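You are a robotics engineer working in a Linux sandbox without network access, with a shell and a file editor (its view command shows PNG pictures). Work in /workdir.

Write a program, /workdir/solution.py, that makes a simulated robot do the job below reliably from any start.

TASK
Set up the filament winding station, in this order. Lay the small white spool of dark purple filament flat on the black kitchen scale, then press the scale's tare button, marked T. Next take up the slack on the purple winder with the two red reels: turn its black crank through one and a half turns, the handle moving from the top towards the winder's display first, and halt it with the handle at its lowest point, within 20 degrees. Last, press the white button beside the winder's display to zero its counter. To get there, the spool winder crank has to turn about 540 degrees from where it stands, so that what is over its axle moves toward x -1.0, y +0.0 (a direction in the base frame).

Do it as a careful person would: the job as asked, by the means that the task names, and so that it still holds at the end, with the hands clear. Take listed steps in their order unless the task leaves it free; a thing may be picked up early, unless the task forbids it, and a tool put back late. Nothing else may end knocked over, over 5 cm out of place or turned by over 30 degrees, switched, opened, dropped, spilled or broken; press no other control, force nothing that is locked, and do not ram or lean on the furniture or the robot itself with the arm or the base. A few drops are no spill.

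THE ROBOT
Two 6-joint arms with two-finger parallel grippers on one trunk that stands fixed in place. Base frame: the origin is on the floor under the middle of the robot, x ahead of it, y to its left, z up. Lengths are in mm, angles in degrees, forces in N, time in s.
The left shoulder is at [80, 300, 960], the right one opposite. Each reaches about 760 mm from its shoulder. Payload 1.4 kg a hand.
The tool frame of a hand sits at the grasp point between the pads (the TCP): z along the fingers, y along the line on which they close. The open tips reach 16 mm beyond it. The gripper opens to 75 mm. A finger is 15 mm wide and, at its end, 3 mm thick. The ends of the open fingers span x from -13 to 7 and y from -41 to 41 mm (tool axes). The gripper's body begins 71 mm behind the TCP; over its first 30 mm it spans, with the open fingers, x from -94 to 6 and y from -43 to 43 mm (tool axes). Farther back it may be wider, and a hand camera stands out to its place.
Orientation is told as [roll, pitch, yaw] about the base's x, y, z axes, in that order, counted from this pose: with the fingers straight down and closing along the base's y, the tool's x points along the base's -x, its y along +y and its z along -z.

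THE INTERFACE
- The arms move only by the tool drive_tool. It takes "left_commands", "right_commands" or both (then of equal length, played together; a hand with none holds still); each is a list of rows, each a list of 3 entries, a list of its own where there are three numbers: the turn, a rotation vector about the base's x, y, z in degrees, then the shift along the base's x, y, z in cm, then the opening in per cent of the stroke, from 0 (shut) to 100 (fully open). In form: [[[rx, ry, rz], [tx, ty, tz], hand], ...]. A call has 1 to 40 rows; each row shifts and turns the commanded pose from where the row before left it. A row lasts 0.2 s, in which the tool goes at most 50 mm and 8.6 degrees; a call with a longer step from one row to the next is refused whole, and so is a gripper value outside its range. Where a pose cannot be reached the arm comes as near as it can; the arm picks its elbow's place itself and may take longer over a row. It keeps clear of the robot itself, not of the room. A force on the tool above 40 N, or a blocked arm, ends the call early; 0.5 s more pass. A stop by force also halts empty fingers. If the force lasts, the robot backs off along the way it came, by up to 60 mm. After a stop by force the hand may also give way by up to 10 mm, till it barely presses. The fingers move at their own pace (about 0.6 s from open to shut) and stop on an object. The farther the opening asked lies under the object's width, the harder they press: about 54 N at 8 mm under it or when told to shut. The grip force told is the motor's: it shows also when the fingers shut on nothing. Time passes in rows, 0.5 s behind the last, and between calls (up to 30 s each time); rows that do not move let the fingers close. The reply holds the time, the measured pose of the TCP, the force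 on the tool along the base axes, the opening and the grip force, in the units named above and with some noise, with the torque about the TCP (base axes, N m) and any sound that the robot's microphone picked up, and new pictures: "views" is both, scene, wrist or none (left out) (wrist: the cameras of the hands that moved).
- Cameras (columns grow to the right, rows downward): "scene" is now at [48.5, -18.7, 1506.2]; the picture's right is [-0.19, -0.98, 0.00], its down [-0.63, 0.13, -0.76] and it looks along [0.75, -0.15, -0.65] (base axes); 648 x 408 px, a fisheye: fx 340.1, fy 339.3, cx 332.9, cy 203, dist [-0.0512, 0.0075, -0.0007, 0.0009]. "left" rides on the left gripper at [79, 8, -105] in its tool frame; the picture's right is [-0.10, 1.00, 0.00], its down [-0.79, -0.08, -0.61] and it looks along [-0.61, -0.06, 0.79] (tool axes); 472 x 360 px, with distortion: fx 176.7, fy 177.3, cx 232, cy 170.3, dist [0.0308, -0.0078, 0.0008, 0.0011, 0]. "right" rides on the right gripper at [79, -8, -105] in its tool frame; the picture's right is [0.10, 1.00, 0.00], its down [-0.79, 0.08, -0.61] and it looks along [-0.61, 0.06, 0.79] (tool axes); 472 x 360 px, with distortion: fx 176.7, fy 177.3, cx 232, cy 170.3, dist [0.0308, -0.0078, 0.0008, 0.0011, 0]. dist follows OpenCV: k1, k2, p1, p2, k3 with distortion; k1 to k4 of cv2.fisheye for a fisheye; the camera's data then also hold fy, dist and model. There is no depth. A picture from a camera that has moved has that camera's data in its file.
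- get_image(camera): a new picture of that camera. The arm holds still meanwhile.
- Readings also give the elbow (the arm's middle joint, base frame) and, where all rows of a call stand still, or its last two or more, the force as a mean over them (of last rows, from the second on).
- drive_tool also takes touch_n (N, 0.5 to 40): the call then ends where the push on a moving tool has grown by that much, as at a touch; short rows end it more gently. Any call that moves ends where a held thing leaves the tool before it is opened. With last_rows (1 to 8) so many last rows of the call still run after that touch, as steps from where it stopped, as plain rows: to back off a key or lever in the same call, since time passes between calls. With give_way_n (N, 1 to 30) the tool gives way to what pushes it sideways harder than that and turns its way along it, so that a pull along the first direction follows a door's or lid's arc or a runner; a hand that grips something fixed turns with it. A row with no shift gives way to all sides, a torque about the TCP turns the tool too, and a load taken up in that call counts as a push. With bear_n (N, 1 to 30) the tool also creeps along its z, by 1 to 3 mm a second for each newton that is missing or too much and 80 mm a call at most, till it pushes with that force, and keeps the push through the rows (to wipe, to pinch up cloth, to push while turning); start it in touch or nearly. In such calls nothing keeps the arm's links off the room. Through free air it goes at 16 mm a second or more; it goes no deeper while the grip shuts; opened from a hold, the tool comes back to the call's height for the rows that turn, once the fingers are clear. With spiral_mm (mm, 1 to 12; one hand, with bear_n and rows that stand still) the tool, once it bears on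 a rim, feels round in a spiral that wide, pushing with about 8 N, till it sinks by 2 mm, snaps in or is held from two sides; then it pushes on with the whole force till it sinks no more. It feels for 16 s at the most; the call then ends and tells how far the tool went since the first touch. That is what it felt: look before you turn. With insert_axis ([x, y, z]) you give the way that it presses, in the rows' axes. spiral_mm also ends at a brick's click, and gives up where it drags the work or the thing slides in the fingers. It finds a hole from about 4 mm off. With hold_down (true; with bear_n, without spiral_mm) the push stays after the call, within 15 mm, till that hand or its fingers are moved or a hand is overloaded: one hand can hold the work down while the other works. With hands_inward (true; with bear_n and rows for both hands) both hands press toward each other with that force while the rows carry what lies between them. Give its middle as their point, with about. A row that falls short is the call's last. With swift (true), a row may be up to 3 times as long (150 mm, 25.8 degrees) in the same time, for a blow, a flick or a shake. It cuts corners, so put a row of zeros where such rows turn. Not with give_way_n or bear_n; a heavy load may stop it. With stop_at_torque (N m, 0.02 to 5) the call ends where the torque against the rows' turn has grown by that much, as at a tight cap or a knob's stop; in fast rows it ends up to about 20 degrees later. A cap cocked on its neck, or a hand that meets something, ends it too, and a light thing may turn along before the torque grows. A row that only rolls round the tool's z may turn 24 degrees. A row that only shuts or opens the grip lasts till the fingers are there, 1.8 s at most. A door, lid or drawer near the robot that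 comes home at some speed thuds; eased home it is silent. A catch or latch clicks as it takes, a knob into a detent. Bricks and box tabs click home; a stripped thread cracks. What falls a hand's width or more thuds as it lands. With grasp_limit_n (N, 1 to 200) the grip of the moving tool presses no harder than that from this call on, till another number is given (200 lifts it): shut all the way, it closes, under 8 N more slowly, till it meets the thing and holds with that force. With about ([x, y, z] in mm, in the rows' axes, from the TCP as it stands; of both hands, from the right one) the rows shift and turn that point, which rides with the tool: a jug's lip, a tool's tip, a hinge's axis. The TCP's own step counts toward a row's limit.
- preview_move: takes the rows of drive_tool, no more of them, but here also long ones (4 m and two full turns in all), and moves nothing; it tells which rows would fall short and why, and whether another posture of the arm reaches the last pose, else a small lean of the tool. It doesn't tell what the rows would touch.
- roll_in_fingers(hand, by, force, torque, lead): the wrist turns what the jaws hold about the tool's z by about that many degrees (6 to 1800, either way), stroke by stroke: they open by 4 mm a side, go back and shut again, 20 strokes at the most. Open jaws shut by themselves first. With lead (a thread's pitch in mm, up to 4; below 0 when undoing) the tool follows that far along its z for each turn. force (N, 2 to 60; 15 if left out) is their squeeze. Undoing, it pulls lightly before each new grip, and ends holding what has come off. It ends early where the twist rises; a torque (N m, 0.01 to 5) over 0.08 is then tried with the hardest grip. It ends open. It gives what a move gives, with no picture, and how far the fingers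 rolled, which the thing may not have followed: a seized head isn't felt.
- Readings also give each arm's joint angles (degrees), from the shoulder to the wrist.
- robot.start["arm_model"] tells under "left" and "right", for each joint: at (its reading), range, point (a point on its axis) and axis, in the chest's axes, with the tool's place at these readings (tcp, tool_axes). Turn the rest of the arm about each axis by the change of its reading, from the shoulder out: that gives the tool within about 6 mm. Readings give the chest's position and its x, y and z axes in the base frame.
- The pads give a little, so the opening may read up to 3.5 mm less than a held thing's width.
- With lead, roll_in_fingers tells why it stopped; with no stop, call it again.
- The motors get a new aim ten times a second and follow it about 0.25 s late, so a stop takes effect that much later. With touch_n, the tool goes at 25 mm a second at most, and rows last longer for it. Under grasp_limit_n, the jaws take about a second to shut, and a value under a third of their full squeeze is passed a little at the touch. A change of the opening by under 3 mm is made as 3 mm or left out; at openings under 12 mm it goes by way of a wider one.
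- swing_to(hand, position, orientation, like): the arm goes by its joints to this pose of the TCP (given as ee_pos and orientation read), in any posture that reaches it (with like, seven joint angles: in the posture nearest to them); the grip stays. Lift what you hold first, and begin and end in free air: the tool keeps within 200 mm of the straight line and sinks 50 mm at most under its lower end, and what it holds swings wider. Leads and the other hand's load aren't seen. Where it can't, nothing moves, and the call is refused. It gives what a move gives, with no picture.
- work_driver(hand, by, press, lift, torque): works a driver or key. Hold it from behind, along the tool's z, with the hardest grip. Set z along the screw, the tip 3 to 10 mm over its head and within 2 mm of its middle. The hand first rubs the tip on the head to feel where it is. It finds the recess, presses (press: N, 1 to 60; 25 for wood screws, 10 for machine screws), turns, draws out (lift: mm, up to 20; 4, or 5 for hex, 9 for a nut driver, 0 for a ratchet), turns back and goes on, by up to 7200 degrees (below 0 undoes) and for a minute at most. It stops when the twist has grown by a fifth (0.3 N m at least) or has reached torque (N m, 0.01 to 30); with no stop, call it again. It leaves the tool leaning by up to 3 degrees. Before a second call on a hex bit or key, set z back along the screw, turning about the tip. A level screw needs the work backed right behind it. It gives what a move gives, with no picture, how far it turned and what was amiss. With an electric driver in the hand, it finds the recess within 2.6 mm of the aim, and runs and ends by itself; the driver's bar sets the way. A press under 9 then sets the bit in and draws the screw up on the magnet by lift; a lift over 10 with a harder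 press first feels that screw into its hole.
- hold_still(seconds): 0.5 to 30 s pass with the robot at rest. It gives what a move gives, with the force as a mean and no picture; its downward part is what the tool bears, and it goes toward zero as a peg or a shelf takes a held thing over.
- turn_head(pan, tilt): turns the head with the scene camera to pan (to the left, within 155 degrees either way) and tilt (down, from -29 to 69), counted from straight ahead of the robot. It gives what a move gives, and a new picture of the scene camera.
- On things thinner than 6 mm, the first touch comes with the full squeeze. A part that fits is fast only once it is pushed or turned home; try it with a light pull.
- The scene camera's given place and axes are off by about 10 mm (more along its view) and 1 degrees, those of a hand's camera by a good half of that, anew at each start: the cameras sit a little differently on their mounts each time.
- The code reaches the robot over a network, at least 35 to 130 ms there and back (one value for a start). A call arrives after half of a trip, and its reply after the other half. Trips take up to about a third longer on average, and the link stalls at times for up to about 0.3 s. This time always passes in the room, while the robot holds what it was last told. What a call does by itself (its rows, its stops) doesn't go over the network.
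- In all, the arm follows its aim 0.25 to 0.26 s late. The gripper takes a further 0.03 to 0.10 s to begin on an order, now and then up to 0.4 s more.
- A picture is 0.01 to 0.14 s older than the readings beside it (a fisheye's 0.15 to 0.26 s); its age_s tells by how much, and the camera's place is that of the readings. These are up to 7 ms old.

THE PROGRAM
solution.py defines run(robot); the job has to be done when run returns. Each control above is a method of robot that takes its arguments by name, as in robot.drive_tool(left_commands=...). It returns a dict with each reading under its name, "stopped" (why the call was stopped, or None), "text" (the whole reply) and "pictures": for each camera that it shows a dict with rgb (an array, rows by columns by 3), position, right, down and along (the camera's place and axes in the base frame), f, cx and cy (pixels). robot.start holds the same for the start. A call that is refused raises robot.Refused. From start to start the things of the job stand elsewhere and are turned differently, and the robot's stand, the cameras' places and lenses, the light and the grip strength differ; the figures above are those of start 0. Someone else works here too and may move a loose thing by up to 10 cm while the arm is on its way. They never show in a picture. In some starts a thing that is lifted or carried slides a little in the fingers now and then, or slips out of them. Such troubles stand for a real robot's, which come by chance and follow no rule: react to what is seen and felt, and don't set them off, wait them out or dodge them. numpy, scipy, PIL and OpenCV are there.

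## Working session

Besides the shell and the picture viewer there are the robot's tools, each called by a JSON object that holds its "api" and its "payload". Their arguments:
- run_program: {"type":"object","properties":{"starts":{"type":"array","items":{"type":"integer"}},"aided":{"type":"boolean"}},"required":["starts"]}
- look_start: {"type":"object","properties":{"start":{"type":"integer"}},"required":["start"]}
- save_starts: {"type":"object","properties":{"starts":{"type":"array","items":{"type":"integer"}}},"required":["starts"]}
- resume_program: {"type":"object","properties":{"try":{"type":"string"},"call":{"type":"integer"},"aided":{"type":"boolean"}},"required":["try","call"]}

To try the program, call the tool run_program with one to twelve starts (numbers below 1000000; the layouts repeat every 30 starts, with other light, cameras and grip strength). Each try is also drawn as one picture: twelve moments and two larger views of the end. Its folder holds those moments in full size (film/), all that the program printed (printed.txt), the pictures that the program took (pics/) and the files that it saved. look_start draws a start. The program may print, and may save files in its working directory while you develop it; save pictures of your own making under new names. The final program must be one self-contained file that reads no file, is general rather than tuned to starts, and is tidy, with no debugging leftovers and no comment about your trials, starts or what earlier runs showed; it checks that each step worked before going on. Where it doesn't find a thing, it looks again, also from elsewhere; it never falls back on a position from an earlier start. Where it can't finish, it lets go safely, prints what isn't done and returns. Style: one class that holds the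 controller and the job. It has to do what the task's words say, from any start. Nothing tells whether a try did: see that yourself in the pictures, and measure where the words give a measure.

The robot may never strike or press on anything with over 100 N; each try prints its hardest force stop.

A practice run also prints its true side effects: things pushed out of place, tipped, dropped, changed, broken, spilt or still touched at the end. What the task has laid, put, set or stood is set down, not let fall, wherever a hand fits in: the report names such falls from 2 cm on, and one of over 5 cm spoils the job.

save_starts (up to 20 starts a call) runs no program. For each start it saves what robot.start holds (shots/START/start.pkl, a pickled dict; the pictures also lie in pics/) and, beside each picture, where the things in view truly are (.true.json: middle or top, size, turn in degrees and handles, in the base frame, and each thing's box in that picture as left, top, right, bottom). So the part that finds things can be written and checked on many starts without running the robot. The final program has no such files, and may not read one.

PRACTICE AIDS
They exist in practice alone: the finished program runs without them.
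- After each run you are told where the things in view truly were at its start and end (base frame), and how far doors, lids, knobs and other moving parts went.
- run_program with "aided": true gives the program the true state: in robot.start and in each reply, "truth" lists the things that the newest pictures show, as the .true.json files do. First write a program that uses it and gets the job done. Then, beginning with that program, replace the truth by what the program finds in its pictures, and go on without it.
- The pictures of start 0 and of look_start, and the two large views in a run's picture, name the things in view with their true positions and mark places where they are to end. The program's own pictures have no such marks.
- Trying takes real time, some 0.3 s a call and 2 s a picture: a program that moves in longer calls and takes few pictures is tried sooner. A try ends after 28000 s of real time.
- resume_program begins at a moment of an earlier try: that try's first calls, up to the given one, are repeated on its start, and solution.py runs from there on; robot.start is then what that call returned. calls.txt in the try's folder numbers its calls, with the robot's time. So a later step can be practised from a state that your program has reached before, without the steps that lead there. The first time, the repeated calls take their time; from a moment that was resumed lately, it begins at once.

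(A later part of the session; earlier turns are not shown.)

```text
111   FIT crank wind/view_crank q=0.59 [ 700.3 -145.7  997.8] d [-3.  -4.3 11.7] r [ 0.4 -2.1 -0.2] true angle 540.2
111   FIT handle wind/view_crank q=0.65 [ 697.7 -145.6  991.6] d [ 0. -0. -0.] r [-0. -0.  0.] true angle 540.2
Done: turn the crank
112 zero/view_counter/move [ 541.7 -102.6  991.5] err [ 0.9 -1.1  2.5] [ 0.  -0.1  0. ] F [-8.5, -6.3, -3.8] gap 75.0 elbow 78.1
113   FIT tips zero/view_counter q=0.60 [ 5.7 -1.1 -4.6] d [ 5.7 -1.1 -4.6] r [-0.  0. -0.]
113   FIT COUNTER zero/view_counter q=0.81 [ 554.4 -121.8  902.7] d [-11.3  -5.3  -1.2] r [1.8 1.9 1.6]
114 zero/press [ 541.8 -101.8  992. ] gap 0.0 45.2
115 zero/press/move [ 551.3 -126.1  952.3] err [ 0.8 -1.1  0.6] [ 0.3 -0.2  0.1] F [0.3, 0.7, 0.9] gap 0.0 elbow 85.2
116   FIT COUNTER zero/press q=0.77 [ 558.  -123.   905.6] d [1.2 2.  1.7] r [-0.7  1.1 -0.6]
117 zero/press/move [ 553.4 -121.9  934.1] err [0.8 0.4 0.5] [-0.2  0.   0. ] F [-5.6, -3.2, -0.5] gap 0.0 elbow 84.4
   >> heard: click
118 zero/press/ease [ 553.2 -121.7  923.2] err [0.6 0.6 3.6] [ 0.1 -0.5 -0.1] F [-0.9, -0.1, 3.4] gap 0.0 elbow 87.0
119 zero/press [ 552.8 -121.6  921.9] err [0.2 0.7 2.3] [ 0.1 -0.5 -0.2] F [0.7, 0.9, 5.9] gap 0.0 elbow 87.2
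120 zero/press [ 554.1 -122.1  925.2] err [1.5 0.2 3.6] [ 0.1 -0.7 -0. ] F [-1.4, -0.2, 0.9] gap 0.0 elbow 86.7
121 zero/press/ease [ 552.5 -121.1  954.3] err [-0.1  1.2 -2.3] [-0.1  0.  -0.1] F [-1.8, -0.8, -3.7] gap 0.0 elbow 81.0
122 zero/view_counter/move [ 531.2 -108.5  987.4] err [-0.6  1.5 -1.4] [0.  0.2 0.2] F [2.9, 0.1, -1.5] gap 75.0 elbow 78.6
123   FIT tips zero/view_counter q=0.60 [ 5.7 -1.1 -4.6] d [ 5.7 -1.1 -4.6] r [-0.  0. -0.]
123   FIT COUNTER zero/view_counter q=0.81 [ 559.5 -121.7  904.5] d [2.7 3.3 0.7] r [ 0.5 -0.5  0.5]
Done: zero the counter
124 park/move [ 428.3 -109.6  997.4] err [-1.7 -1.1 -2.6] [0.2 0.1 0.1] F [5.3, 3.1, 2.5] gap 75.0 elbow 86.9
125 park/move [ 317.7 -499.4  986.3] err [-2.3  0.6  1.3] [0.  0.1 0.1] F [-7.3, 4.3, -4.0] gap 75.0 elbow 86.9

start 36: the program ran to its end; ended at 126 s after 65 calls; force stops 0; side effects: none; picture: runs/011_start36/film.png
truly, at the start (base frame, mm): part-used spool middle [658.0, 16.0, 881.0], turned -121.0 degrees; kitchen scale pan top [638.0, 250.0, 878.0], turned -90.0 degrees; spool winder crank middle [650.0, -136.0, 993.0], turned to 0.0 degrees (shut 0.0, open 360.0); kitchen scale middle [620.0, 250.0, 869.0], turned -90.0 degrees; model turret middle [550.0, 580.0, 883.0], turned 0.0 degrees; drying bench third drawer middle [680.0, 396.0, 733.0], slid to 0.0 (shut 0.0, open 330.0); printed knob middle [650.0, 580.0, 874.0], turned 0.0 degrees; drying bench fourth drawer middle [680.0, -31.0, 733.0], slid to 0.0 (shut 0.0, open 330.0); load bracket middle [615.0, 670.0, 882.0], turned -70.0 degrees; turntable scanner start button middle [812.0, 145.0, 895.0], slid to -0.0 (shut 0.0, open 3.0)
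truly, at the end (base frame, mm): part-used spool middle [641.0, 24.0, 881.0], turned -116.0 degrees; kitchen scale pan top [638.0, 250.0, 878.0], turned -90.0 degrees; spool winder crank middle [650.0, -136.0, 993.0], turned to 0.0 degrees (shut 0.0, open 360.0); model turret middle [550.0, 580.0, 883.0], turned 0.0 degrees; dark gel tin middle [540.0, 695.0, 870.0], turned -80.0 degrees; load bracket middle [615.0, 670.0, 882.0], turned -70.0 degrees; printed knob middle [650.0, 580.0, 874.0], turned 0.0 degrees; load bracket middle [615.0, 750.0, 882.0], turned -90.0 degrees; kitchen scale middle [620.0, 250.0, 869.0], turned -90.0 degrees; lab oven heat dial middle [694.0, 720.0, 990.0], turned to 0.0 degrees (shut 0.0, open 180.0); lab oven start button middle [700.0, 720.0, 920.0], slid to -0.0 (shut 0.0, open 3.0)
truly, parts that move: spool winder crank turns from 0 (shut) to 360 (open) degrees: 0 at the start, 0 to 0 on the way, 0 at the end; drying bench third drawer slides from 0 (shut) to 330 (open) mm: 0 at the start, 0 to 0 on the way, 0 at the end; drying bench fourth drawer slides from 0 (shut) to 330 (open) mm: 0 at the start, 0 to 0 on the way, 0 at the end; turntable scanner start button slides from 0 (shut) to 3 (open) mm: -0 at the start, -0 to -0 on the way, -0 at the end; lab oven heat dial turns from 0 (shut) to 180 (open) degrees: 0 at the start, 0 to 0 on the way, 0 at the end; lab oven start button slides from 0 (shut) to 3 (open) mm: -0 at the start, -0 to -0 on the way, -0 at the end; right spare dry box lid turns from 0 (shut) to 115 (open) degrees: -0 at the start, -0 to -0 on the way, -0 at the end; turntable scanner table turns from 0 (shut) to 360 (open) degrees: -0 at the start, -0 to -0 on the way, -0 at the end
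 r [-0.  0.  0.]
 50   FIT SPOOL lay_spool/grip_spool q=0.71 [642.   35.1 863.1] d [ -5.2  -1.2 -24.2] r [0.6 2.6 0.1]
 51 lay_spool/grip_spool/move [639.3  77.9 926.4] err [ 7.3 -4.2 27.3] [-1.6 -3.7 -0.1] F [-8.6, 4.8, -2.0] gap 75.0 elbow 28.6
 52   FIT tips lay_spool/grip_spool q=0.51 [ 4.9 -2.5 -3. ] d [ 4.9 -2.5 -3. ] r [-0.  0.  0.]
 52   FIT SPOOL lay_spool/grip_spool q=0.26 [653.8  35.1 866.1] d [11.7  0.1  3. ] r [ 1.4 -0.3 -0.1]
 53 lay_spool/release_spool/move [602.9  91.7 923.4] err [-31.4  13.8 -43. ] [ 2.8  8.3 -0.1] F [-0.6, 0.8, -1.4] gap 75.0 elbow 29.8
 54 lay_spool/release_spool/move [ 580.2   75.8 1006.9] err [ 0.9 -2.1 -4.5] [-0.2  0.2  0.1] F [-4.6, 3.3, -5.9] gap 75.0 elbow 42.1
 55 lay_spool/survey/park/move [ 433.1   77.1 1008.5] err [3.1 1.3 8.5] [-0.5 -0.8  0.1] F [7.4, -5.1, 3.1] gap 75.0 elbow 69.4
 56 lay_spool/survey/park/move [321.9 501.8 990.8] err [1.9 1.8 5.8] [ 0.6 -0.4 -0.1] F [-0.5, -1.5, -0.4] gap 75.0 elbow 78.2
 57   FIT SPOOL lay_spool/survey q=0.76 [631.6  31.3 901.9] d [-18.4  31.3  -0.1] r [ 0.  0. -0.]
 58 lay_spool/grip_spool/move [521.9  67.5 989.2] err [0.3 1.2 2.3] [ 0.   0.2 -0.1] F [-7.0, 3.4, -3.4] gap 75.0 elbow 34.3
 59   FIT tips lay_spool/grip_spool q=0.51 [ 4.9 -2.5 -3. ] d [ 4.9 -2.5 -3. ] r [-0.  0.  0.]
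 59   FIT SPOOL lay_spool/grip_spool q=0.71 [647.3  35.4 887.6] d [ 15.7   4.1 -14.3] r [1.8 0.4 0. ]
 60 lay_spool/grip_spool/move [630.   85.3 900.7] err [ -7.3   2.9 -22.9] [1.3 3.1 0.1] F [5.8, -3.4, -1.3] gap 75.0 elbow 19.5
 61   FIT tips lay_spool/grip_spool q=0.51 [ 4.9 -2.6 -2.9] d [ 4.9 -2.6 -2.9] r [-0.  0.  0.]
 61   FIT SPOOL lay_spool/grip_spool q=0.30 [635.8  39.1 867.2] d [-11.4   3.7 -20.4] r [-2.7 -1.1 -0. ]
   TRUTH part-used spool [649.0, 21.0, 881.0] -> [644.0, 23.0, 881.0] -117.0 0
 62 lay_spool/release_spool/move [609.6  91.5 914.2] err [-15.4   6.2 -26.5] [0.6 2.9 1. ] F [-5.4, 2.2, 4.3] gap 75.0 elbow 25.3
   TRUTH part-used spool [644.0, 23.0, 881.0] -> [641.0, 24.0, 881.0] -116.0 0
 63 lay_spool/release_spool/move [570.8  86.4 985.4] err [ 0.8  1.1 -0.3] [-0.1 -0.3 -0.5] F [-8.4, 5.1, -4.9] gap 75.0 elbow 43.0
Stopped, as the spool could not be brought onto the pan. Not done: lay the spool on the scale; tare the scale; turn the crank; zero the counter
 64 park/move [428.9  87.2 998.7] err [-1.1  0.8 -1.3] [-0.   0.1 -0.6] F [3.9, -2.3, -0.2] gap 75.0 elbow 73.9
 65 park/move [323.8 503.4 990.2] err [3.8 3.4 5.2] [ 0.4 -0.5  0.2] F [-5.8, -4.4, -2.8] gap 75.0 elbow 77.5

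start 37: the program ran to its end; ended at 209 s after 126 calls; force stops 0; side effects: none; picture: runs/011_start37/film.png
truly, at the start (base frame, mm): part-used spool middle [533.0, 72.0, 881.0], turned 85.0 degrees; kitchen scale pan top [638.0, 250.0, 878.0], turned -90.0 degrees; spool winder crank middle [650.0, -136.0, 993.0], turned to 0.0 degrees (shut 0.0, open 360.0); kitchen scale middle [620.0, 250.0, 869.0], turned -90.0 degrees; model turret middle [550.0, 580.0, 883.0], turned 0.0 degrees; drying bench third drawer middle [680.0, 396.0, 733.0], slid to 0.0 (shut 0.0, open 330.0); printed knob middle [650.0, 580.0, 874.0], turned 0.0 degrees; drying bench fourth drawer middle [680.0, -31.0, 733.0], slid to 0.0 (shut 0.0, open 330.0); turntable scanner start button middle [812.0, 145.0, 895.0], slid to -0.0 (shut 0.0, open 3.0); right spare dry box middle [820.0, 430.0, 986.0], turned -90.0 degrees
truly, at the end (base frame, mm): part-used spool middle [645.0, 249.0, 899.0], turned 90.0 degrees; kitchen scale tare button middle [534.0, 195.0, 879.0], slid to -0.0 (shut 0.0, open 2.0); spool winder crank middle [650.0, -136.0, 987.0], turned to 533.2 degrees (shut 0.0, open 360.0); spool winder zero button middle [502.0, -175.0, 900.0], slid to -0.0 (shut 0.0, open 3.0); model turret middle [550.0, 580.0, 883.0], turned 0.0 degrees; printed knob middle [650.0, 580.0, 874.0], turned 0.0 degrees; load bracket middle [615.0, 670.0, 882.0], turned -70.0 degrees; kitchen scale middle [620.0, 250.0, 869.0], turned -90.0 degrees; load bracket middle [615.0, 750.0, 882.0], turned -90.0 degrees; lab oven heat dial middle [694.0, 720.0, 990.0], turned to 0.0 degrees (shut 0.0, open 180.0); drying bench third drawer middle [680.0, 396.0, 733.0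], slid to 0.0 (shut 0.0, open 330.0)
truly, parts that move: spool winder crank turns from 0 (shut) to 360 (open) degrees: 0 at the start, -0.2 to 533.2 on the way, 533.2 at the end; drying bench third drawer slides from 0 (shut) to 330 (open) mm: 0 at the start, 0 to 0 on the way, 0 at the end; drying bench fourth drawer slides from 0 (shut) to 330 (open) mm: 0 at the start, 0 to 0 on the way, 0 at the end; turntable scanner start button slides from 0 (shut) to 3 (open) mm: -0 at the start, -0 to -0 on the way, -0 at the end; lab oven heat dial turns from 0 (shut) to 180 (open) degrees: 0 at the start, 0 to 0 on the way, 0 at the end; lab oven start button slides from 0 (shut) to 3 (open) mm: -0 at the start, -0 to -0 on the way, -0 at the end; right spare dry box lid turns from 0 (shut) to 115 (open) degrees: -0 at the start, -0 to -0 on the way, -0 at the end; turntable scanner table turns from 0 (shut) to 360 (open) degrees: -0 at the start, -0 to -0 on the way, -0 at the end
240.6  911.4] gap 75.1 0.0
109 wind/turn_crank/move [ 574.7 -274.9  940.9] err [-2.3  1.9 -2.2] [0.4 0.5 0.3] F [6.6, -1.2, -3.4] gap 75.1 elbow 122.1
110 wind/view_crank/move [ 502.8 -351.1 1055.7] err [ 0.9 -1.1  3.1] [-0.2 -0.3  0. ] F [2.7, -0.4, 0.1] gap 75.1 elbow 69.6
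111   FIT tips wind/view_crank q=0.41 [-1.7  6.2  3.7] d [-1.7  6.2  3.7] r [ 0.  0. -0.]
111   FIT crank wind/view_crank q=0.52 [ 642.3 -191.5  987.2] d [-3.5  2.7 -0.4] r [ 1.1  0.7 -1.3] true angle 533.2
111   FIT handle wind/view_crank q=0.54 [ 639.6 -189.9  985.7] d [-0.  0.  0.] r [-0.   0.8  0. ] true angle 533.2
Done: turn the crank
112 zero/view_counter/move [ 501.2 -131.   987.8] err [-0.9  0.2 -1.2] [ 0.2 -0.   0.2] F [-7.6, -4.6, -3.8] gap 75.1 elbow 84.6
113   FIT tips zero/view_counter q=0.41 [-2.   6.2  3.8] d [-2.   6.2  3.8] r [ 0.  0. -0.]
113   FIT COUNTER zero/view_counter q=0.82 [ 517.5 -179.   896.6] d [ -9.5 -32.8  -7.3] r [-0.6 -2.3  1.5]
114 zero/press [ 502.1 -131.4  988. ] gap 0.0 38.5
115 zero/press/move [ 506.1 -178.4  943.1] err [-0.3 -0.1 -0.4] [ 0.3  0.  -0.2] F [7.9, 3.7, 1.4] gap 0.0 elbow 100.7
116   FIT COUNTER zero/press q=0.77 [ 512.2 -176.   897.3] d [-0.5  2.4  1.8] r [-0.7  1.1 -0.8]
117 zero/press/move [ 505.3 -175.6  923. ] err [-1.5 -0.2 -2.4] [-0.1  0.4 -0. ] F [-0.4, -1.2, 1.0] gap 0.0 elbow 101.4
118 zero/press/ease [ 509.9 -174.6  914.8] err [3.1 0.8 3.4] [ 0.1 -0.5 -0.1] F [1.1, 0.4, 2.7] gap 0.0 elbow 102.5
   >> heard: click
119 zero/press [ 510.7 -174.9  912.6] err [3.9 0.5 1.2] [ 0.3 -0.9 -0.1] F [-0.5, -0.8, 1.7] gap 0.0 elbow 103.2
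120 zero/press [ 510.1 -174.1  911.2] err [ 3.3  1.3 -0.2] [ 0.2 -0.6 -0.1] F [-1.9, -1.2, 1.0] gap 0.0 elbow 103.1
121 zero/press [ 510.7 -175.3  914.8] err [3.9 0.1 1.4] [ 0.1 -0.4 -0.2] F [-1.1, -1.0, -3.9] gap 0.0 elbow 102.2
122 zero/press/ease [ 508.9 -174.4  950.2] err [2.1 1.  1.8] [ 0.1 -0.3 -0.2] F [0.9, -0.9, -2.9] gap 0.0 elbow 96.9
123 zero/view_counter/move [ 490.4 -163.1  982.4] err [2.7 0.2 1.9] [ 0.2 -0.2  0.2] F [0.8, -1.2, -1.5] gap 74.3 elbow 94.2
124   FIT tips zero/view_counter q=0.41 [-2.   6.2  3.9] d [-2.   6.2  3.9] r [ 0.  0. -0.]
124   FIT COUNTER zero/view_counter q=0.84 [ 513.9 -174.5  895.7] d [1.2 3.9 0.1] r [ 0.1 -0.8  0.2]
Done: zero the counter
125 park/move [ 430.  -163.4 1002.3] err [ 0.  -0.3  2.3] [-0.1 -0.2 -0.1] F [1.7, 0.6, -1.4] gap 74.3 elbow 89.3
126 park/move [ 319.2 -500.3  985.7] err [-0.8 -0.3  0.7] [-0.1  0.4  0.2] F [-4.7, 5.3, -3.4] gap 74.3 elbow 82.0

start 38: the program ran to its end; ended at 190 s after 115 calls; force stops 0; side effects: none; picture: runs/011_start38/film.png
truly, at the start (base frame, mm): part-used spool middle [656.0, 50.0, 881.0], turned 48.0 degrees; kitchen scale pan top [638.0, 250.0, 878.0], turned -90.0 degrees; spool winder crank middle [650.0, -136.0, 993.0], turned to 0.0 degrees (shut 0.0, open 360.0); spool winder zero button middle [502.0, -175.0, 900.0], slid to -0.0 (shut 0.0, open 3.0); kitchen scale middle [620.0, 250.0, 869.0], turned -90.0 degrees; model turret middle [550.0, 580.0, 883.0], turned 0.0 degrees; drying bench third drawer middle [680.0, 396.0, 733.0], slid to 0.0 (shut 0.0, open 330.0); printed knob middle [650.0, 580.0, 874.0], turned 0.0 degrees; drying bench fourth drawer middle [680.0, -31.0, 733.0], slid to 0.0 (shut 0.0, open 330.0); load bracket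 middle [615.0, 670.0, 882.0], turned -70.0 degrees; turntable scanner start button middle [812.0, 145.0, 895.0], slid to -0.0 (shut 0.0, open 3.0); right spare dry box middle [820.0, 430.0, 986.0], turned -90.0 degrees
truly, at the end (base frame, mm): part-used spool middle [643.0, 252.0, 899.0], turned 49.0 degrees; kitchen scale tare button middle [534.0, 195.0, 879.0], slid to -0.0 (shut 0.0, open 2.0); spool winder crank middle [649.0, -136.0, 987.0], turned to 520.3 degrees (shut 0.0, open 360.0); spool winder zero button middle [502.0, -175.0, 900.0], slid to -0.0 (shut 0.0, open 3.0); model turret middle [550.0, 580.0, 883.0], turned 0.0 degrees; printed knob middle [650.0, 580.0, 874.0], turned 0.0 degrees; load bracket middle [615.0, 670.0, 882.0], turned -70.0 degrees; kitchen scale middle [620.0, 250.0, 869.0], turned -90.0 degrees; load bracket middle [615.0, 750.0, 882.0], turned -90.0 degrees; lab oven heat dial middle [694.0, 720.0, 990.0], turned to 0.0 degrees (shut 0.0, open 180.0); drying bench third drawer middle [680.0, 396.0, 733.0], slid to 0.0 (shut 0.0, open 330.0)
truly, parts that move: spool winder crank turns from 0 (shut) to 360 (open) degrees: 0 at the start, 0 to 520.3 on the way, 520.3 at the end; spool winder zero button slides from 0 (shut) to 3 (open) mm: -0 at the start, -0 to -0 on the way, -0 at the end; drying bench third drawer slides from 0 (shut) to 330 (open) mm: 0 at the start, 0 to 0 on the way, 0 at the end; drying bench fourth drawer slides from 0 (shut) to 330 (open) mm: 0 at the start, 0 to 0 on the way, 0 at the end; turntable scanner start button slides from 0 (shut) to 3 (open) mm: -0 at the start, -0 to -0 on the way, -0 at the end; lab oven heat dial turns from 0 (shut) to 180 (open) degrees: 0 at the start, 0 to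 0 on the way, 0 at the end; lab oven start button slides from 0 (shut) to 3 (open) mm: -0 at the start, -0 to -0 on the way, -0 at the end; turntable scanner table turns from 0 (shut) to 360 (open) degrees: -0 at the start, -0 to -0 on the way, -0 at the end
turn_crank [ 644.4 -231.1 1045.2] err [-0.7  1.4  1. ] [-0.  -0.2  0. ] F [-9.2, 0.2, -2.5] gap 52.7 elbow 78.7
 95 wind/turn_crank [ 643.9 -231.  1043.9] gap 22.6 59.3
 96 wind/turn_crank [ 613.  -234.6 1019.2] err [  8.7  -0.8 -13.4] [ 0.3  2.7 -1.9] F [17.1, 3.7, 1.5] gap 22.6 elbow 116.5
 97 wind/turn_crank [ 611.4 -234.  1015. ] err [-1.6  0.6 -4.2] [0.3 0.8 0.2] F [-2.1, 0.1, 1.4] gap 52.7 elbow 117.1
 98 wind/turn_crank [ 598.5 -234.  1021.8] err [-1.3 -0.1 -1.4] [-0.1  0.3 -0.1] F [-5.0, 0.7, -2.7] gap 52.7 elbow 82.9
 99 wind/turn_crank [ 599.2 -234.1 1022.5] gap 23.9 59.3
100 wind/turn_crank [ 590.7 -237.7  976.1] err [  9.2  -3.2 -12.1] [ 0.6  2.6 -2.8] F [16.3, 3.6, 2.8] gap 23.6 elbow 122.6
101 wind/turn_crank [ 586.8 -236.9  969.5] err [-3.9  0.8 -6.6] [ 0.5  1.3 -0. ] F [-2.2, 2.0, -0.4] gap 52.7 elbow 123.6
102 wind/turn_crank [ 577.4 -234.8  970.1] err [-0.2 -0.2  0.3] [ 0.2  0.4 -0.1] F [-6.7, 0.6, -2.0] gap 52.7 elbow 89.4
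103 wind/turn_crank [ 586.3 -235.2  979.1] gap 23.2 58.7
104 wind/turn_crank [ 605.9 -238.3  934.8] err [ 9.  -4.3  2.4] [ 0.2 -0.6 -2.5] F [9.2, 2.0, 4.5] gap 23.2 elbow 118.2
105 wind/turn_crank [ 602.8 -235.4  930.1] err [-3.1  2.9 -4.7] [0.3 0.6 0.5] F [-2.3, 0.8, 2.2] gap 52.1 elbow 118.9
106 wind/turn_crank [ 596.8 -233.4  924.6] err [-0.2  0.6  0.3] [0.1 0.  0.2] F [-6.4, 0.6, -0.4] gap 52.1 elbow 92.8
107 wind/turn_crank [ 606.2 -233.9  933.5] gap 22.3 58.9
108 wind/turn_crank [ 647.1 -236.3  910.4] err [ 6.9 -3.7  1.9] [ 0.3  0.6 -2.2] F [-3.6, 0.6, 4.7] gap 22.3 elbow 106.6
109 wind/turn_crank [ 647.1 -234.8  910.5] err [0.  1.5 0.1] [-0.  -0.   0.1] F [-2.7, -0.1, 1.6] gap 52.4 elbow 106.6
110 wind/turn_crank [ 646.8 -234.3  911. ] gap 75.0 0.1
111 wind/turn_crank/move [ 562.7 -268.1  933.5] err [-1.9  0.1 -1.3] [0.3 0.4 0. ] F [5.9, 0.6, -4.1] gap 75.0 elbow 128.7
112 wind/view_crank/move [ 495.8 -340.7 1044.1] err [ 0.8  0.4 -0.1] [-0.1  0.1 -0.1] F [3.0, -1.4, -1.3] gap 75.0 elbow 77.0
113   FIT tips wind/view_crank q=0.47 [ 2.   6.7 -3.7] d [ 2.   6.7 -3.7] r [ 0.  0. -0.]
113   FIT crank wind/view_crank q=0.49 [ 640.1 -186.1  980.2] d [0.  0.2 1. ] r [-0.1  1.1  0.1] true angle 520.3
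Stopped, as the hand camera does not find the crank. Not done: turn the crank; zero the counter
114 park/move [ 428.9 -341.3  999.2] err [-1.1 -0.6 -0.8] [ 0.   0.1 -0.1] F [4.0, -1.8, 2.1] gap 75.0 elbow 96.9
115 park/move [ 320.5 -501.   986.4] err [ 0.5 -1.   1.4] [-0.2  0.  -0.1] F [-5.7, 5.4, -3.6] gap 75.0 elbow 80.9

start 39: the program ran to its end; ended at 202 s after 126 calls; force stops 0; side effects: none; picture: runs/011_start39/film.png
truly, at the start (base frame, mm): part-used spool middle [617.0, 33.0, 881.0], turned 50.0 degrees; kitchen scale pan top [638.0, 250.0, 878.0], turned -90.0 degrees; spool winder crank middle [650.0, -136.0, 993.0], turned to 0.0 degrees (shut 0.0, open 360.0); kitchen scale middle [620.0, 250.0, 869.0], turned -90.0 degrees; model turret middle [550.0, 580.0, 883.0], turned 0.0 degrees; drying bench third drawer middle [680.0, 396.0, 733.0], slid to 0.0 (shut 0.0, open 330.0); printed knob middle [650.0, 580.0, 874.0], turned 0.0 degrees; drying bench fourth drawer middle [680.0, -31.0, 733.0], slid to 0.0 (shut 0.0, open 330.0); turntable scanner start button middle [812.0, 145.0, 895.0], slid to -0.0 (shut 0.0, open 3.0)
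truly, at the end (base frame, mm): part-used spool middle [643.0, 249.0, 899.0], turned 48.0 degrees; kitchen scale tare button middle [534.0, 195.0, 879.0], slid to -0.0 (shut 0.0, open 2.0); spool winder crank middle [649.0, -136.0, 987.0], turned to 529.6 degrees (shut 0.0, open 360.0); model turret middle [550.0, 580.0, 883.0], turned 0.0 degrees; dark gel tin middle [540.0, 695.0, 870.0], turned -80.0 degrees; printed knob middle [650.0, 580.0, 874.0], turned 0.0 degrees; load bracket middle [615.0, 670.0, 882.0], turned -70.0 degrees; load bracket middle [615.0, 750.0, 882.0], turned -90.0 degrees; kitchen scale middle [620.0, 250.0, 869.0], turned -90.0 degrees; lab oven heat dial middle [694.0, 720.0, 990.0], turned to 0.0 degrees (shut 0.0, open 180.0); lab oven start button middle [700.0, 720.0, 920.0], slid to -0.0 (shut 0.0, open 3.0)
truly, parts that move: spool winder crank turns from 0 (shut) to 360 (open) degrees: 0 at the start, 0 to 529.6 on the way, 529.6 at the end; drying bench third drawer slides from 0 (shut) to 330 (open) mm: 0 at the start, 0 to 0 on the way, 0 at the end; drying bench fourth drawer slides from 0 (shut) to 330 (open) mm: 0 at the start, 0 to 0 on the way, 0 at the end; turntable scanner start button slides from 0 (shut) to 3 (open) mm: -0 at the start, -0 to -0 on the way, -0 at the end; lab oven heat dial turns from 0 (shut) to 180 (open) degrees: 0 at the start, 0 to 0 on the way, 0 at the end; lab oven start button slides from 0 (shut) to 3 (open) mm: -0 at the start, -0 to -0 on the way, -0 at the end; right spare dry box lid turns from 0 (shut) to 115 (open) degrees: -0 at the start, -0 to -0 on the way, -0 at the end; turntable scanner table turns from 0 (shut) to 360 (open) degrees: -0 at the start, -0 to -0 on the way,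 -0 at the end
] gap 74.7 0.2
109 wind/turn_crank/move [ 576.9 -273.5  943.1] err [-0.8 -1.4 -1.2] [-0.   0.3 -0.3] F [3.7, -0.1, -4.0] gap 74.9 elbow 120.2
110 wind/view_crank/move [ 500.3 -342.5 1053.1] err [1.8 1.4 1.8] [ 0.  -0.   0.2] F [1.3, -0.4, -2.6] gap 74.9 elbow 72.2
111   FIT tips wind/view_crank q=0.51 [-5.9  2.4  3.1] d [-5.9  2.4  3.1] r [ 0. -0. -0.]
111   FIT crank wind/view_crank q=0.51 [ 647.6 -190.8  982.9] d [ 1.6  0.5 -3.5] r [ 1.2 -0.  -0.6] true angle 529.6
111   FIT handle wind/view_crank q=0.54 [ 645.9 -190.8  979.5] d [-0.  0.  0.] r [-0.1  3.3  0. ] true angle 529.6
Done: turn the crank
112 zero/view_counter/move [ 465.1 -164.6  987.3] err [-0.8 -0.  -1.7] [-0.1  0.3  0.4] F [-6.6, -4.1, -3.1] gap 74.9 elbow 100.0
113   FIT tips zero/view_counter q=0.51 [-5.8  2.5  2.8] d [-5.8  2.5  2.8] r [ 0. -0. -0.]
113   FIT COUNTER zero/view_counter q=0.87 [ 520.8 -180.5  890. ] d [ 29.9  -0.9 -13.9] r [-2.4  0.8  0.7]
114 zero/press [ 465.7 -164.8  988.5] gap 0.0 43.2
115 zero/press/move [ 516.7 -177.6  941.3] err [ 1.  -0.5  3.2] [ 0.3 -0.2  0. ] F [-8.4, -2.0, -1.6] gap 0.0 elbow 95.8
116   FIT COUNTER zero/press q=0.77 [ 517.1 -177.1  891.9] d [-4.8 -0.   1.7] r [ 0.  -0.  -0.2]
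117 zero/press/move [ 509.4 -177.9  919.7] err [-1.4 -0.7 -0.1] [0.  0.3 0. ] F [2.1, -0.6, 2.5] gap 0.0 elbow 100.6
118 zero/press/ease [ 513.4 -177.1  909.3] err [2.6 0.1 3.5] [ 0.2 -0.6 -0.1] F [-0.1, 0.7, 2.4] gap 0.0 elbow 102.2
   >> heard: click
119 zero/press [ 512.9 -177.2  906.7] err [ 2.1 -0.   0.9] [ 0.1 -0.6 -0.1] F [-0.6, -0.2, 2.8] gap 0.0 elbow 102.6
120 zero/press [ 512.7 -176.7  905.6] err [ 1.9  0.5 -0.2] [ 0.  -0.3  0. ] F [-2.4, -1.4, 3.8] gap 0.0 elbow 102.3
121 zero/press [ 514.1 -176.7  909.3] err [3.3 0.5 1.5] [ 0.1 -0.5 -0.2] F [-0.6, -0.5, -3.2] gap 0.0 elbow 101.7
122 zero/press/ease [ 512.3 -176.1  941.8] err [ 1.5  1.1 -1. ] [ 0.2 -0.1 -0. ] F [0.9, -0.4, -3.0] gap 0.0 elbow 96.7
123 zero/view_counter/move [ 498.4 -161.7  974.8] err [ 1.5  0.4 -0.4] [ 0.  -0.1  0. ] F [6.1, 2.0, 0.7] gap 74.9 elbow 92.7
124   FIT tips zero/view_counter q=0.51 [-5.9  2.4  3.2] d [-5.9  2.4  3.2] r [ 0. -0. -0.]
124   FIT COUNTER zero/view_counter q=0.83 [ 517.9 -176.6  891.7] d [-4.   0.5  1.6] r [ 0.4 -1.5  0.4]
Done: zero the counter
125 park/move [ 428.2 -160.3 1000.8] err [-1.8  1.4  0.8] [-0.1 -0.1  0.1] F [1.9, -0.1, -2.1] gap 74.9 elbow 90.4
126 park/move [ 318.  -499.9  986. ] err [-2.   0.1  1. ] [-0.   0.4 -0.1] F [-5.6, 3.8, -3.2] gap 74.9 elbow 81.3

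start 40: the program ran to its end; ended at 209 s after 129 calls; force stops 0; side effects: none; picture: runs/011_start40/film.png
truly, at the start (base frame, mm): part-used spool middle [549.0, 100.0, 881.0], turned -156.0 degrees; kitchen scale pan top [638.0, 300.0, 878.0], turned -90.0 degrees; kitchen scale tare button middle [534.0, 245.0, 879.0], slid to -0.0 (shut 0.0, open 2.0); spool winder crank middle [650.0, -86.0, 993.0], turned to 0.0 degrees (shut 0.0, open 360.0); spool winder zero button middle [502.0, -125.0, 900.0], slid to -0.0 (shut 0.0, open 3.0); kitchen scale middle [620.0, 300.0, 869.0], turned -90.0 degrees; drying bench third drawer middle [680.0, 446.0, 733.0], slid to 0.0 (shut 0.0, open 330.0); drying bench fourth drawer middle [680.0, 19.0, 733.0], slid to 0.0 (shut 0.0, open 330.0)
truly, at the end (base frame, mm): part-used spool middle [648.0, 297.0, 899.0], turned -158.0 degrees; kitchen scale tare button middle [534.0, 245.0, 879.0], slid to -0.0 (shut 0.0, open 2.0); spool winder crank middle [650.0, -86.0, 987.0], turned to 537.8 degrees (shut 0.0, open 360.0); spool winder zero button middle [502.0, -125.0, 900.0], slid to -0.0 (shut 0.0, open 3.0); model turret middle [550.0, 630.0, 883.0], turned 0.0 degrees; printed knob middle [650.0, 630.0, 874.0], turned 0.0 degrees; kitchen scale middle [620.0, 300.0, 869.0], turned -90.0 degrees; load bracket middle [615.0, 720.0, 882.0], turned -70.0 degrees; drying bench third drawer middle [680.0, 446.0, 733.0], slid to 0.0 (shut 0.0, open 330.0); load bracket middle [615.0, 800.0, 882.0], turned -90.0 degrees
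truly, parts that move: kitchen scale tare button slides from 0 (shut) to 2 (open) mm: -0 at the start, -0 to 2 on the way, -0 at the end; spool winder crank turns from 0 (shut) to 360 (open) degrees: 0 at the start, 0 to 537.8 on the way, 537.8 at the end; spool winder zero button slides from 0 (shut) to 3 (open) mm: -0 at the start, -0 to 2.8 on the way, -0 at the end; drying bench third drawer slides from 0 (shut) to 330 (open) mm: 0 at the start, 0 to 0 on the way, 0 at the end; drying bench fourth drawer slides from 0 (shut) to 330 (open) mm: 0 at the start, 0 to 0 on the way, 0 at the end; turntable scanner table turns from 0 (shut) to 360 (open) degrees: -0 at the start, -0 to -0 on the way, -0 at the end; right spare dry box lid turns from 0 (shut) to 115 (open) degrees: -0 at the start, -0 to -0 on the way, -0 at the end; turntable scanner start button slides from 0 (shut) to 3 (open) mm: -0 at the start, -0 to -0 on the way, -0 at the end
ank [ 648.7 -184.8  924.7] gap 74.9 0.1
112 wind/turn_crank/move [ 568.5 -219.2  956. ] err [-0.6  0.9 -1.5] [-0.1  0.3 -0.2] F [6.2, 0.8, -2.5] gap 74.9 elbow 126.7
113 wind/view_crank/move [ 493.7 -294.4 1064.2] err [ 1.  -1.   1.6] [-0.2 -0.4 -0. ] F [-2.6, 0.9, -4.4] gap 74.9 elbow 83.6
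114   FIT tips wind/view_crank q=0.49 [-2.9 -0.5  4.7] d [-2.9 -0.5  4.7] r [ 0.  0. -0.]
114   FIT crank wind/view_crank q=0.52 [ 639.1 -138.2  997.5] d [ 0.6  1.  -0.1] r [ 0.1 -0.8  0.4] true angle 537.8
114   FIT handle wind/view_crank q=0.60 [ 639.2 -139.3  995.1] d [-0.  0. -0.] r [ 0.  -0.2  0. ] true angle 537.8
Done: turn the crank
115 zero/view_counter/move [ 487.6 -116.8  989.3] err [-0.2  1.2  0.3] [ 0.  -0.5  0.1] F [-2.2, -2.4, 0.6] gap 74.9 elbow 93.7
116   FIT tips zero/view_counter q=0.50 [-3.  -0.4  4.7] d [-3.  -0.4  4.7] r [ 0.  0. -0.]
116   FIT COUNTER zero/view_counter q=0.72 [ 509.3 -121.1  896.1] d [-3.5 11.9 -7.9] r [0.7 1.1 1.9]
117 zero/press [ 487.5 -116.8  988.8] gap 0.0 29.1
118 zero/press/move [ 504.2 -123.3  941.9] err [-0.5 -0.3 -2.6] [-0.1  0.3  0.2] F [0.3, 1.5, 2.8] gap 0.0 elbow 97.6
119   FIT COUNTER zero/press q=0.74 [ 511.7 -124.8  899.4] d [ 0.7 -1.8  2.8] r [-0.3  1.3 -0.4]
120 zero/press/move [ 506.3 -124.7  926.9] err [-0.1 -0.2 -0.6] [ 0.2  0.1 -0.1] F [-2.2, -0.6, 1.6] gap 0.0 elbow 97.9
121 zero/press/ease [ 509.8 -122.6  917.6] err [3.4 1.9 4.1] [ 0.4 -0.9 -0. ] F [-1.2, -0.1, 2.1] gap 0.0 elbow 99.6
   >> heard: click
122 zero/press [ 509.9 -123.3  915.1] err [3.5 1.2 1.6] [ 0.4 -0.6  0.1] F [1.8, 1.1, 3.7] gap 0.0 elbow 99.6
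123 zero/press [ 509.5 -123.1  914.7] err [3.1 1.4 1.2] [ 0.4 -0.6  0. ] F [4.3, 2.3, 2.8] gap 0.0 elbow 99.8
124 zero/press [ 510.  -123.5  918.5] err [3.6 1.  3. ] [ 0.4 -0.9  0.1] F [-1.5, -1.4, -3.6] gap 0.0 elbow 99.6
125 zero/press/ease [ 507.5 -125.   951.6] err [ 1.1 -0.5  1.1] [ 0.1 -0.2  0.1] F [3.5, 2.4, -1.0] gap 0.0 elbow 94.0
126 zero/view_counter/move [ 486.7 -108.2  983.4] err [ 0.7 -0.2  1.8] [-0.1 -0.2 -0.2] F [4.5, 0.9, -0.9] gap 74.9 elbow 90.6
127   FIT tips zero/view_counter q=0.51 [-3.1 -0.4  4.5] d [-3.1 -0.4  4.5] r [ 0.  0. -0.]
127   FIT COUNTER zero/view_counter q=0.73 [ 513.9 -122.9  897.4] d [2.9 0.1 0.7] r [ 0.3 -0.8  0.4]
Done: zero the counter
128 park/move [ 429.7 -108.5 1000.4] err [-0.3 -0.3  0.4] [0.2 0.2 0. ] F [0.8, -0.7, -2.8] gap 74.9 elbow 85.5
129 park/move [ 318.5 -501.2  985.2] err [-1.5 -1.2  0.2] [-0.1  0.3  0.3] F [-5.2, 3.9, -3.2] gap 74.9 elbow 82.1

start 41: the program ran to its end; ended at 258 s after 154 calls; force stops 0; side effects: none; picture: runs/011_start41/film.png
truly, at the start (base frame, mm): part-used spool middle [647.0, 53.0, 881.0], turned 89.0 degrees; kitchen scale pan top [638.0, 250.0, 878.0], turned -90.0 degrees; spool winder crank middle [650.0, -136.0, 993.0], turned to 0.0 degrees (shut 0.0, open 360.0); spool winder zero button middle [502.0, -175.0, 900.0], slid to -0.0 (shut 0.0, open 3.0); kitchen scale middle [620.0, 250.0, 869.0], turned -90.0 degrees; model turret middle [550.0, 580.0, 883.0], turned 0.0 degrees; drying bench third drawer middle [680.0, 396.0, 733.0], slid to 0.0 (shut 0.0, open 330.0); printed knob middle [650.0, 580.0, 874.0], turned 0.0 degrees; drying bench fourth drawer middle [680.0, -31.0, 733.0], slid to 0.0 (shut 0.0, open 330.0); load bracket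 middle [615.0, 670.0, 882.0], turned -70.0 degrees; turntable scanner start button middle [812.0, 145.0, 895.0], slid to -0.0 (shut 0.0, open 3.0)
truly, at the end (base frame, mm): part-used spool middle [643.0, 248.0, 899.0], turned 90.0 degrees; kitchen scale tare button middle [534.0, 195.0, 879.0], slid to -0.0 (shut 0.0, open 2.0); spool winder crank middle [651.0, -136.0, 987.0], turned to 549.1 degrees (shut 0.0, open 360.0); spool winder zero button middle [502.0, -175.0, 900.0], slid to -0.0 (shut 0.0, open 3.0); model turret middle [550.0, 580.0, 883.0], turned 0.0 degrees; load bracket middle [615.0, 670.0, 882.0], turned -70.0 degrees; printed knob middle [650.0, 580.0, 874.0], turned 0.0 degrees; load bracket middle [615.0, 750.0, 882.0], turned -90.0 degrees; kitchen scale middle [620.0, 250.0, 869.0], turned -90.0 degrees; lab oven heat dial middle [694.0, 720.0, 990.0], turned to 0.0 degrees (shut 0.0, open 180.0)
truly, parts that move: spool winder crank turns from 0 (shut) to 360 (open) degrees: 0 at the start, 0 to 549.1 on the way, 549.1 at the end; spool winder zero button slides from 0 (shut) to 3 (open) mm: -0 at the start, -0 to 3 on the way, -0 at the end; drying bench third drawer slides from 0 (shut) to 330 (open) mm: 0 at the start, 0 to 0 on the way, 0 at the end; drying bench fourth drawer slides from 0 (shut) to 330 (open) mm: 0 at the start, 0 to 0 on the way, 0 at the end; turntable scanner start button slides from 0 (shut) to 3 (open) mm: -0 at the start, -0 to -0 on the way, -0 at the end; lab oven heat dial turns from 0 (shut) to 180 (open) degrees: 0 at the start, 0 to 0 on the way, 0 at the end; lab oven start button slides from 0 (shut) to 3 (open) mm: -0 at the start, -0 to -0 on the way, -0 at the end; right spare dry box lid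 turns from 0 (shut) to 115 (open) degrees: -0 at the start, -0 to -0 on the way, -0 at the end
  926.2] gap 74.9 0.0
137 wind/turn_crank/move [ 582.2 -275.   959.6] err [-0.9 -0.5 -1.6] [ 0.1  0.4 -0.2] F [6.2, -0.7, -2.3] gap 74.9 elbow 119.1
138 wind/view_crank/move [ 501.6 -345.8 1057.8] err [-1.2  0.4  1.5] [-0.1 -0.2  0.1] F [-3.9, 2.0, -4.8] gap 74.9 elbow 74.6
139   FIT tips wind/view_crank q=0.57 [-4.9  0.6  1.9] d [-4.9  0.6  1.9] r [ 0. -0. -0.]
139   FIT crank wind/view_crank q=0.65 [ 651.5 -196.  1005.6] d [-0.2 -0.9 14.2] r [-1.7 -2.5 -1.1] true angle 549.1
139   FIT handle wind/view_crank q=0.75 [ 646.4 -191.6 1004. ] d [-0.   0.1  0.1] r [ 0.  -0.4 -0. ] true angle 549.1
Done: turn the crank
140 zero/view_counter/move [ 452.7 -142.1  989.6] err [0.2 0.4 0.6] [ 0.2 -0.   0.2] F [-4.8, -3.7, -3.2] gap 74.9 elbow 105.4
141   FIT tips zero/view_counter q=0.56 [-5.   0.6  1.9] d [-5.   0.6  1.9] r [ 0. -0. -0.]
141   FIT COUNTER zero/view_counter q=0.83 [ 508.  -163.9  901.2] d [30.5 -6.4 -2.7] r [3.9 3.4 0.5]
142 zero/press [ 452.9 -142.6  990.3] gap 0.0 46.0
143 zero/press/move [ 508.3 -170.3  955.7] err [ 1.6 -0.1  1.4] [-0.1 -0.3 -0. ] F [-7.1, -2.3, -1.3] gap 0.0 elbow 99.9
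144   FIT COUNTER zero/press q=0.82 [ 511.  -172.9  907.4] d [-1.9 -2.7  1. ] r [-0.1 -0.1  0.1]
145 zero/press/move [ 504.3 -172.9  932.5] err [-0.4 -0.1 -2.8] [0.  0.2 0.1] F [-2.5, -0.8, 0.4] gap 0.0 elbow 104.4
146 zero/press/ease [ 505.6 -173.1  925.3] err [ 0.9 -0.3  4. ] [ 0.2 -0.5 -0.2] F [0.1, 0.4, 2.8] gap 0.0 elbow 106.0
   >> heard: click
147 zero/press [ 505.3 -172.6  923.1] err [0.6 0.2 1.8] [ 0.2 -0.4 -0.1] F [-0.5, -0.7, 5.2] gap 0.0 elbow 106.4
148 zero/press [ 505.1 -173.1  922.5] err [ 0.4 -0.3  1.2] [ 0.1 -0.2 -0. ] F [-2.5, -1.0, 4.5] gap 0.0 elbow 106.3
149 zero/press [ 507.  -172.5  926.1] err [2.3 0.3 2.8] [ 0.1 -0.7 -0. ] F [-3.7, -1.4, -0.6] gap 0.0 elbow 105.8
150 zero/press/ease [ 504.9 -173.8  959.5] err [ 0.2 -1.   1.2] [ 0.1 -0.5 -0.1] F [1.1, 0.9, -3.2] gap 0.0 elbow 100.8
151 zero/view_counter/move [ 487.  -155.1  993.5] err [-0.9  0.1  2.1] [ 0.2 -0.3 -0.3] F [-0.8, -2.1, -3.8] gap 74.9 elbow 96.5
152   FIT tips zero/view_counter q=0.56 [-5.   0.6  1.9] d [-5.   0.6  1.9] r [ 0. -0. -0.]
152   FIT COUNTER zero/view_counter q=0.84 [ 511.9 -171.2  906.3] d [-1.  -1.  -0.1] r [ 0.5 -0.9  0.6]
Done: zero the counter
153 park/move [ 430.  -154.5 1000.7] err [0.  0.6 0.7] [ 0.1 -0.  -0. ] F [3.4, 0.2, -1.1] gap 74.9 elbow 93.5
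154 park/move [ 318.7 -500.2  984.4] err [-1.3 -0.2 -0.6] [0.1 0.3 0.2] F [-6.0, 5.0, -2.6] gap 74.9 elbow 83.4

start 42: the program ran to its end; ended at 61 s after 29 calls; force stops 1, the hardest at 40 N; side effects: none; picture: runs/011_start42/film.png
truly, at the start (base frame, mm): part-used spool middle [670.0, 49.0, 881.0], turned 2.0 degrees; kitchen scale pan top [638.0, 250.0, 878.0], turned -90.0 degrees; spool winder crank middle [650.0, -136.0, 993.0], turned to 0.0 degrees (shut 0.0, open 360.0); spool winder zero button middle [502.0, -175.0, 900.0], slid to -0.0 (shut 0.0, open 3.0); kitchen scale middle [620.0, 250.0, 869.0], turned -90.0 degrees; model turret middle [550.0, 580.0, 883.0], turned 0.0 degrees; drying bench third drawer middle [680.0, 396.0, 733.0], slid to 0.0 (shut 0.0, open 330.0); printed knob middle [650.0, 580.0, 874.0], turned 0.0 degrees; drying bench fourth drawer middle [680.0, -31.0, 733.0], slid to 0.0 (shut 0.0, open 330.0); load bracket middle [615.0, 670.0, 882.0], turned -70.0 degrees; turntable scanner start button middle [812.0, 145.0, 895.0], slid to -0.0 (shut 0.0, open 3.0)
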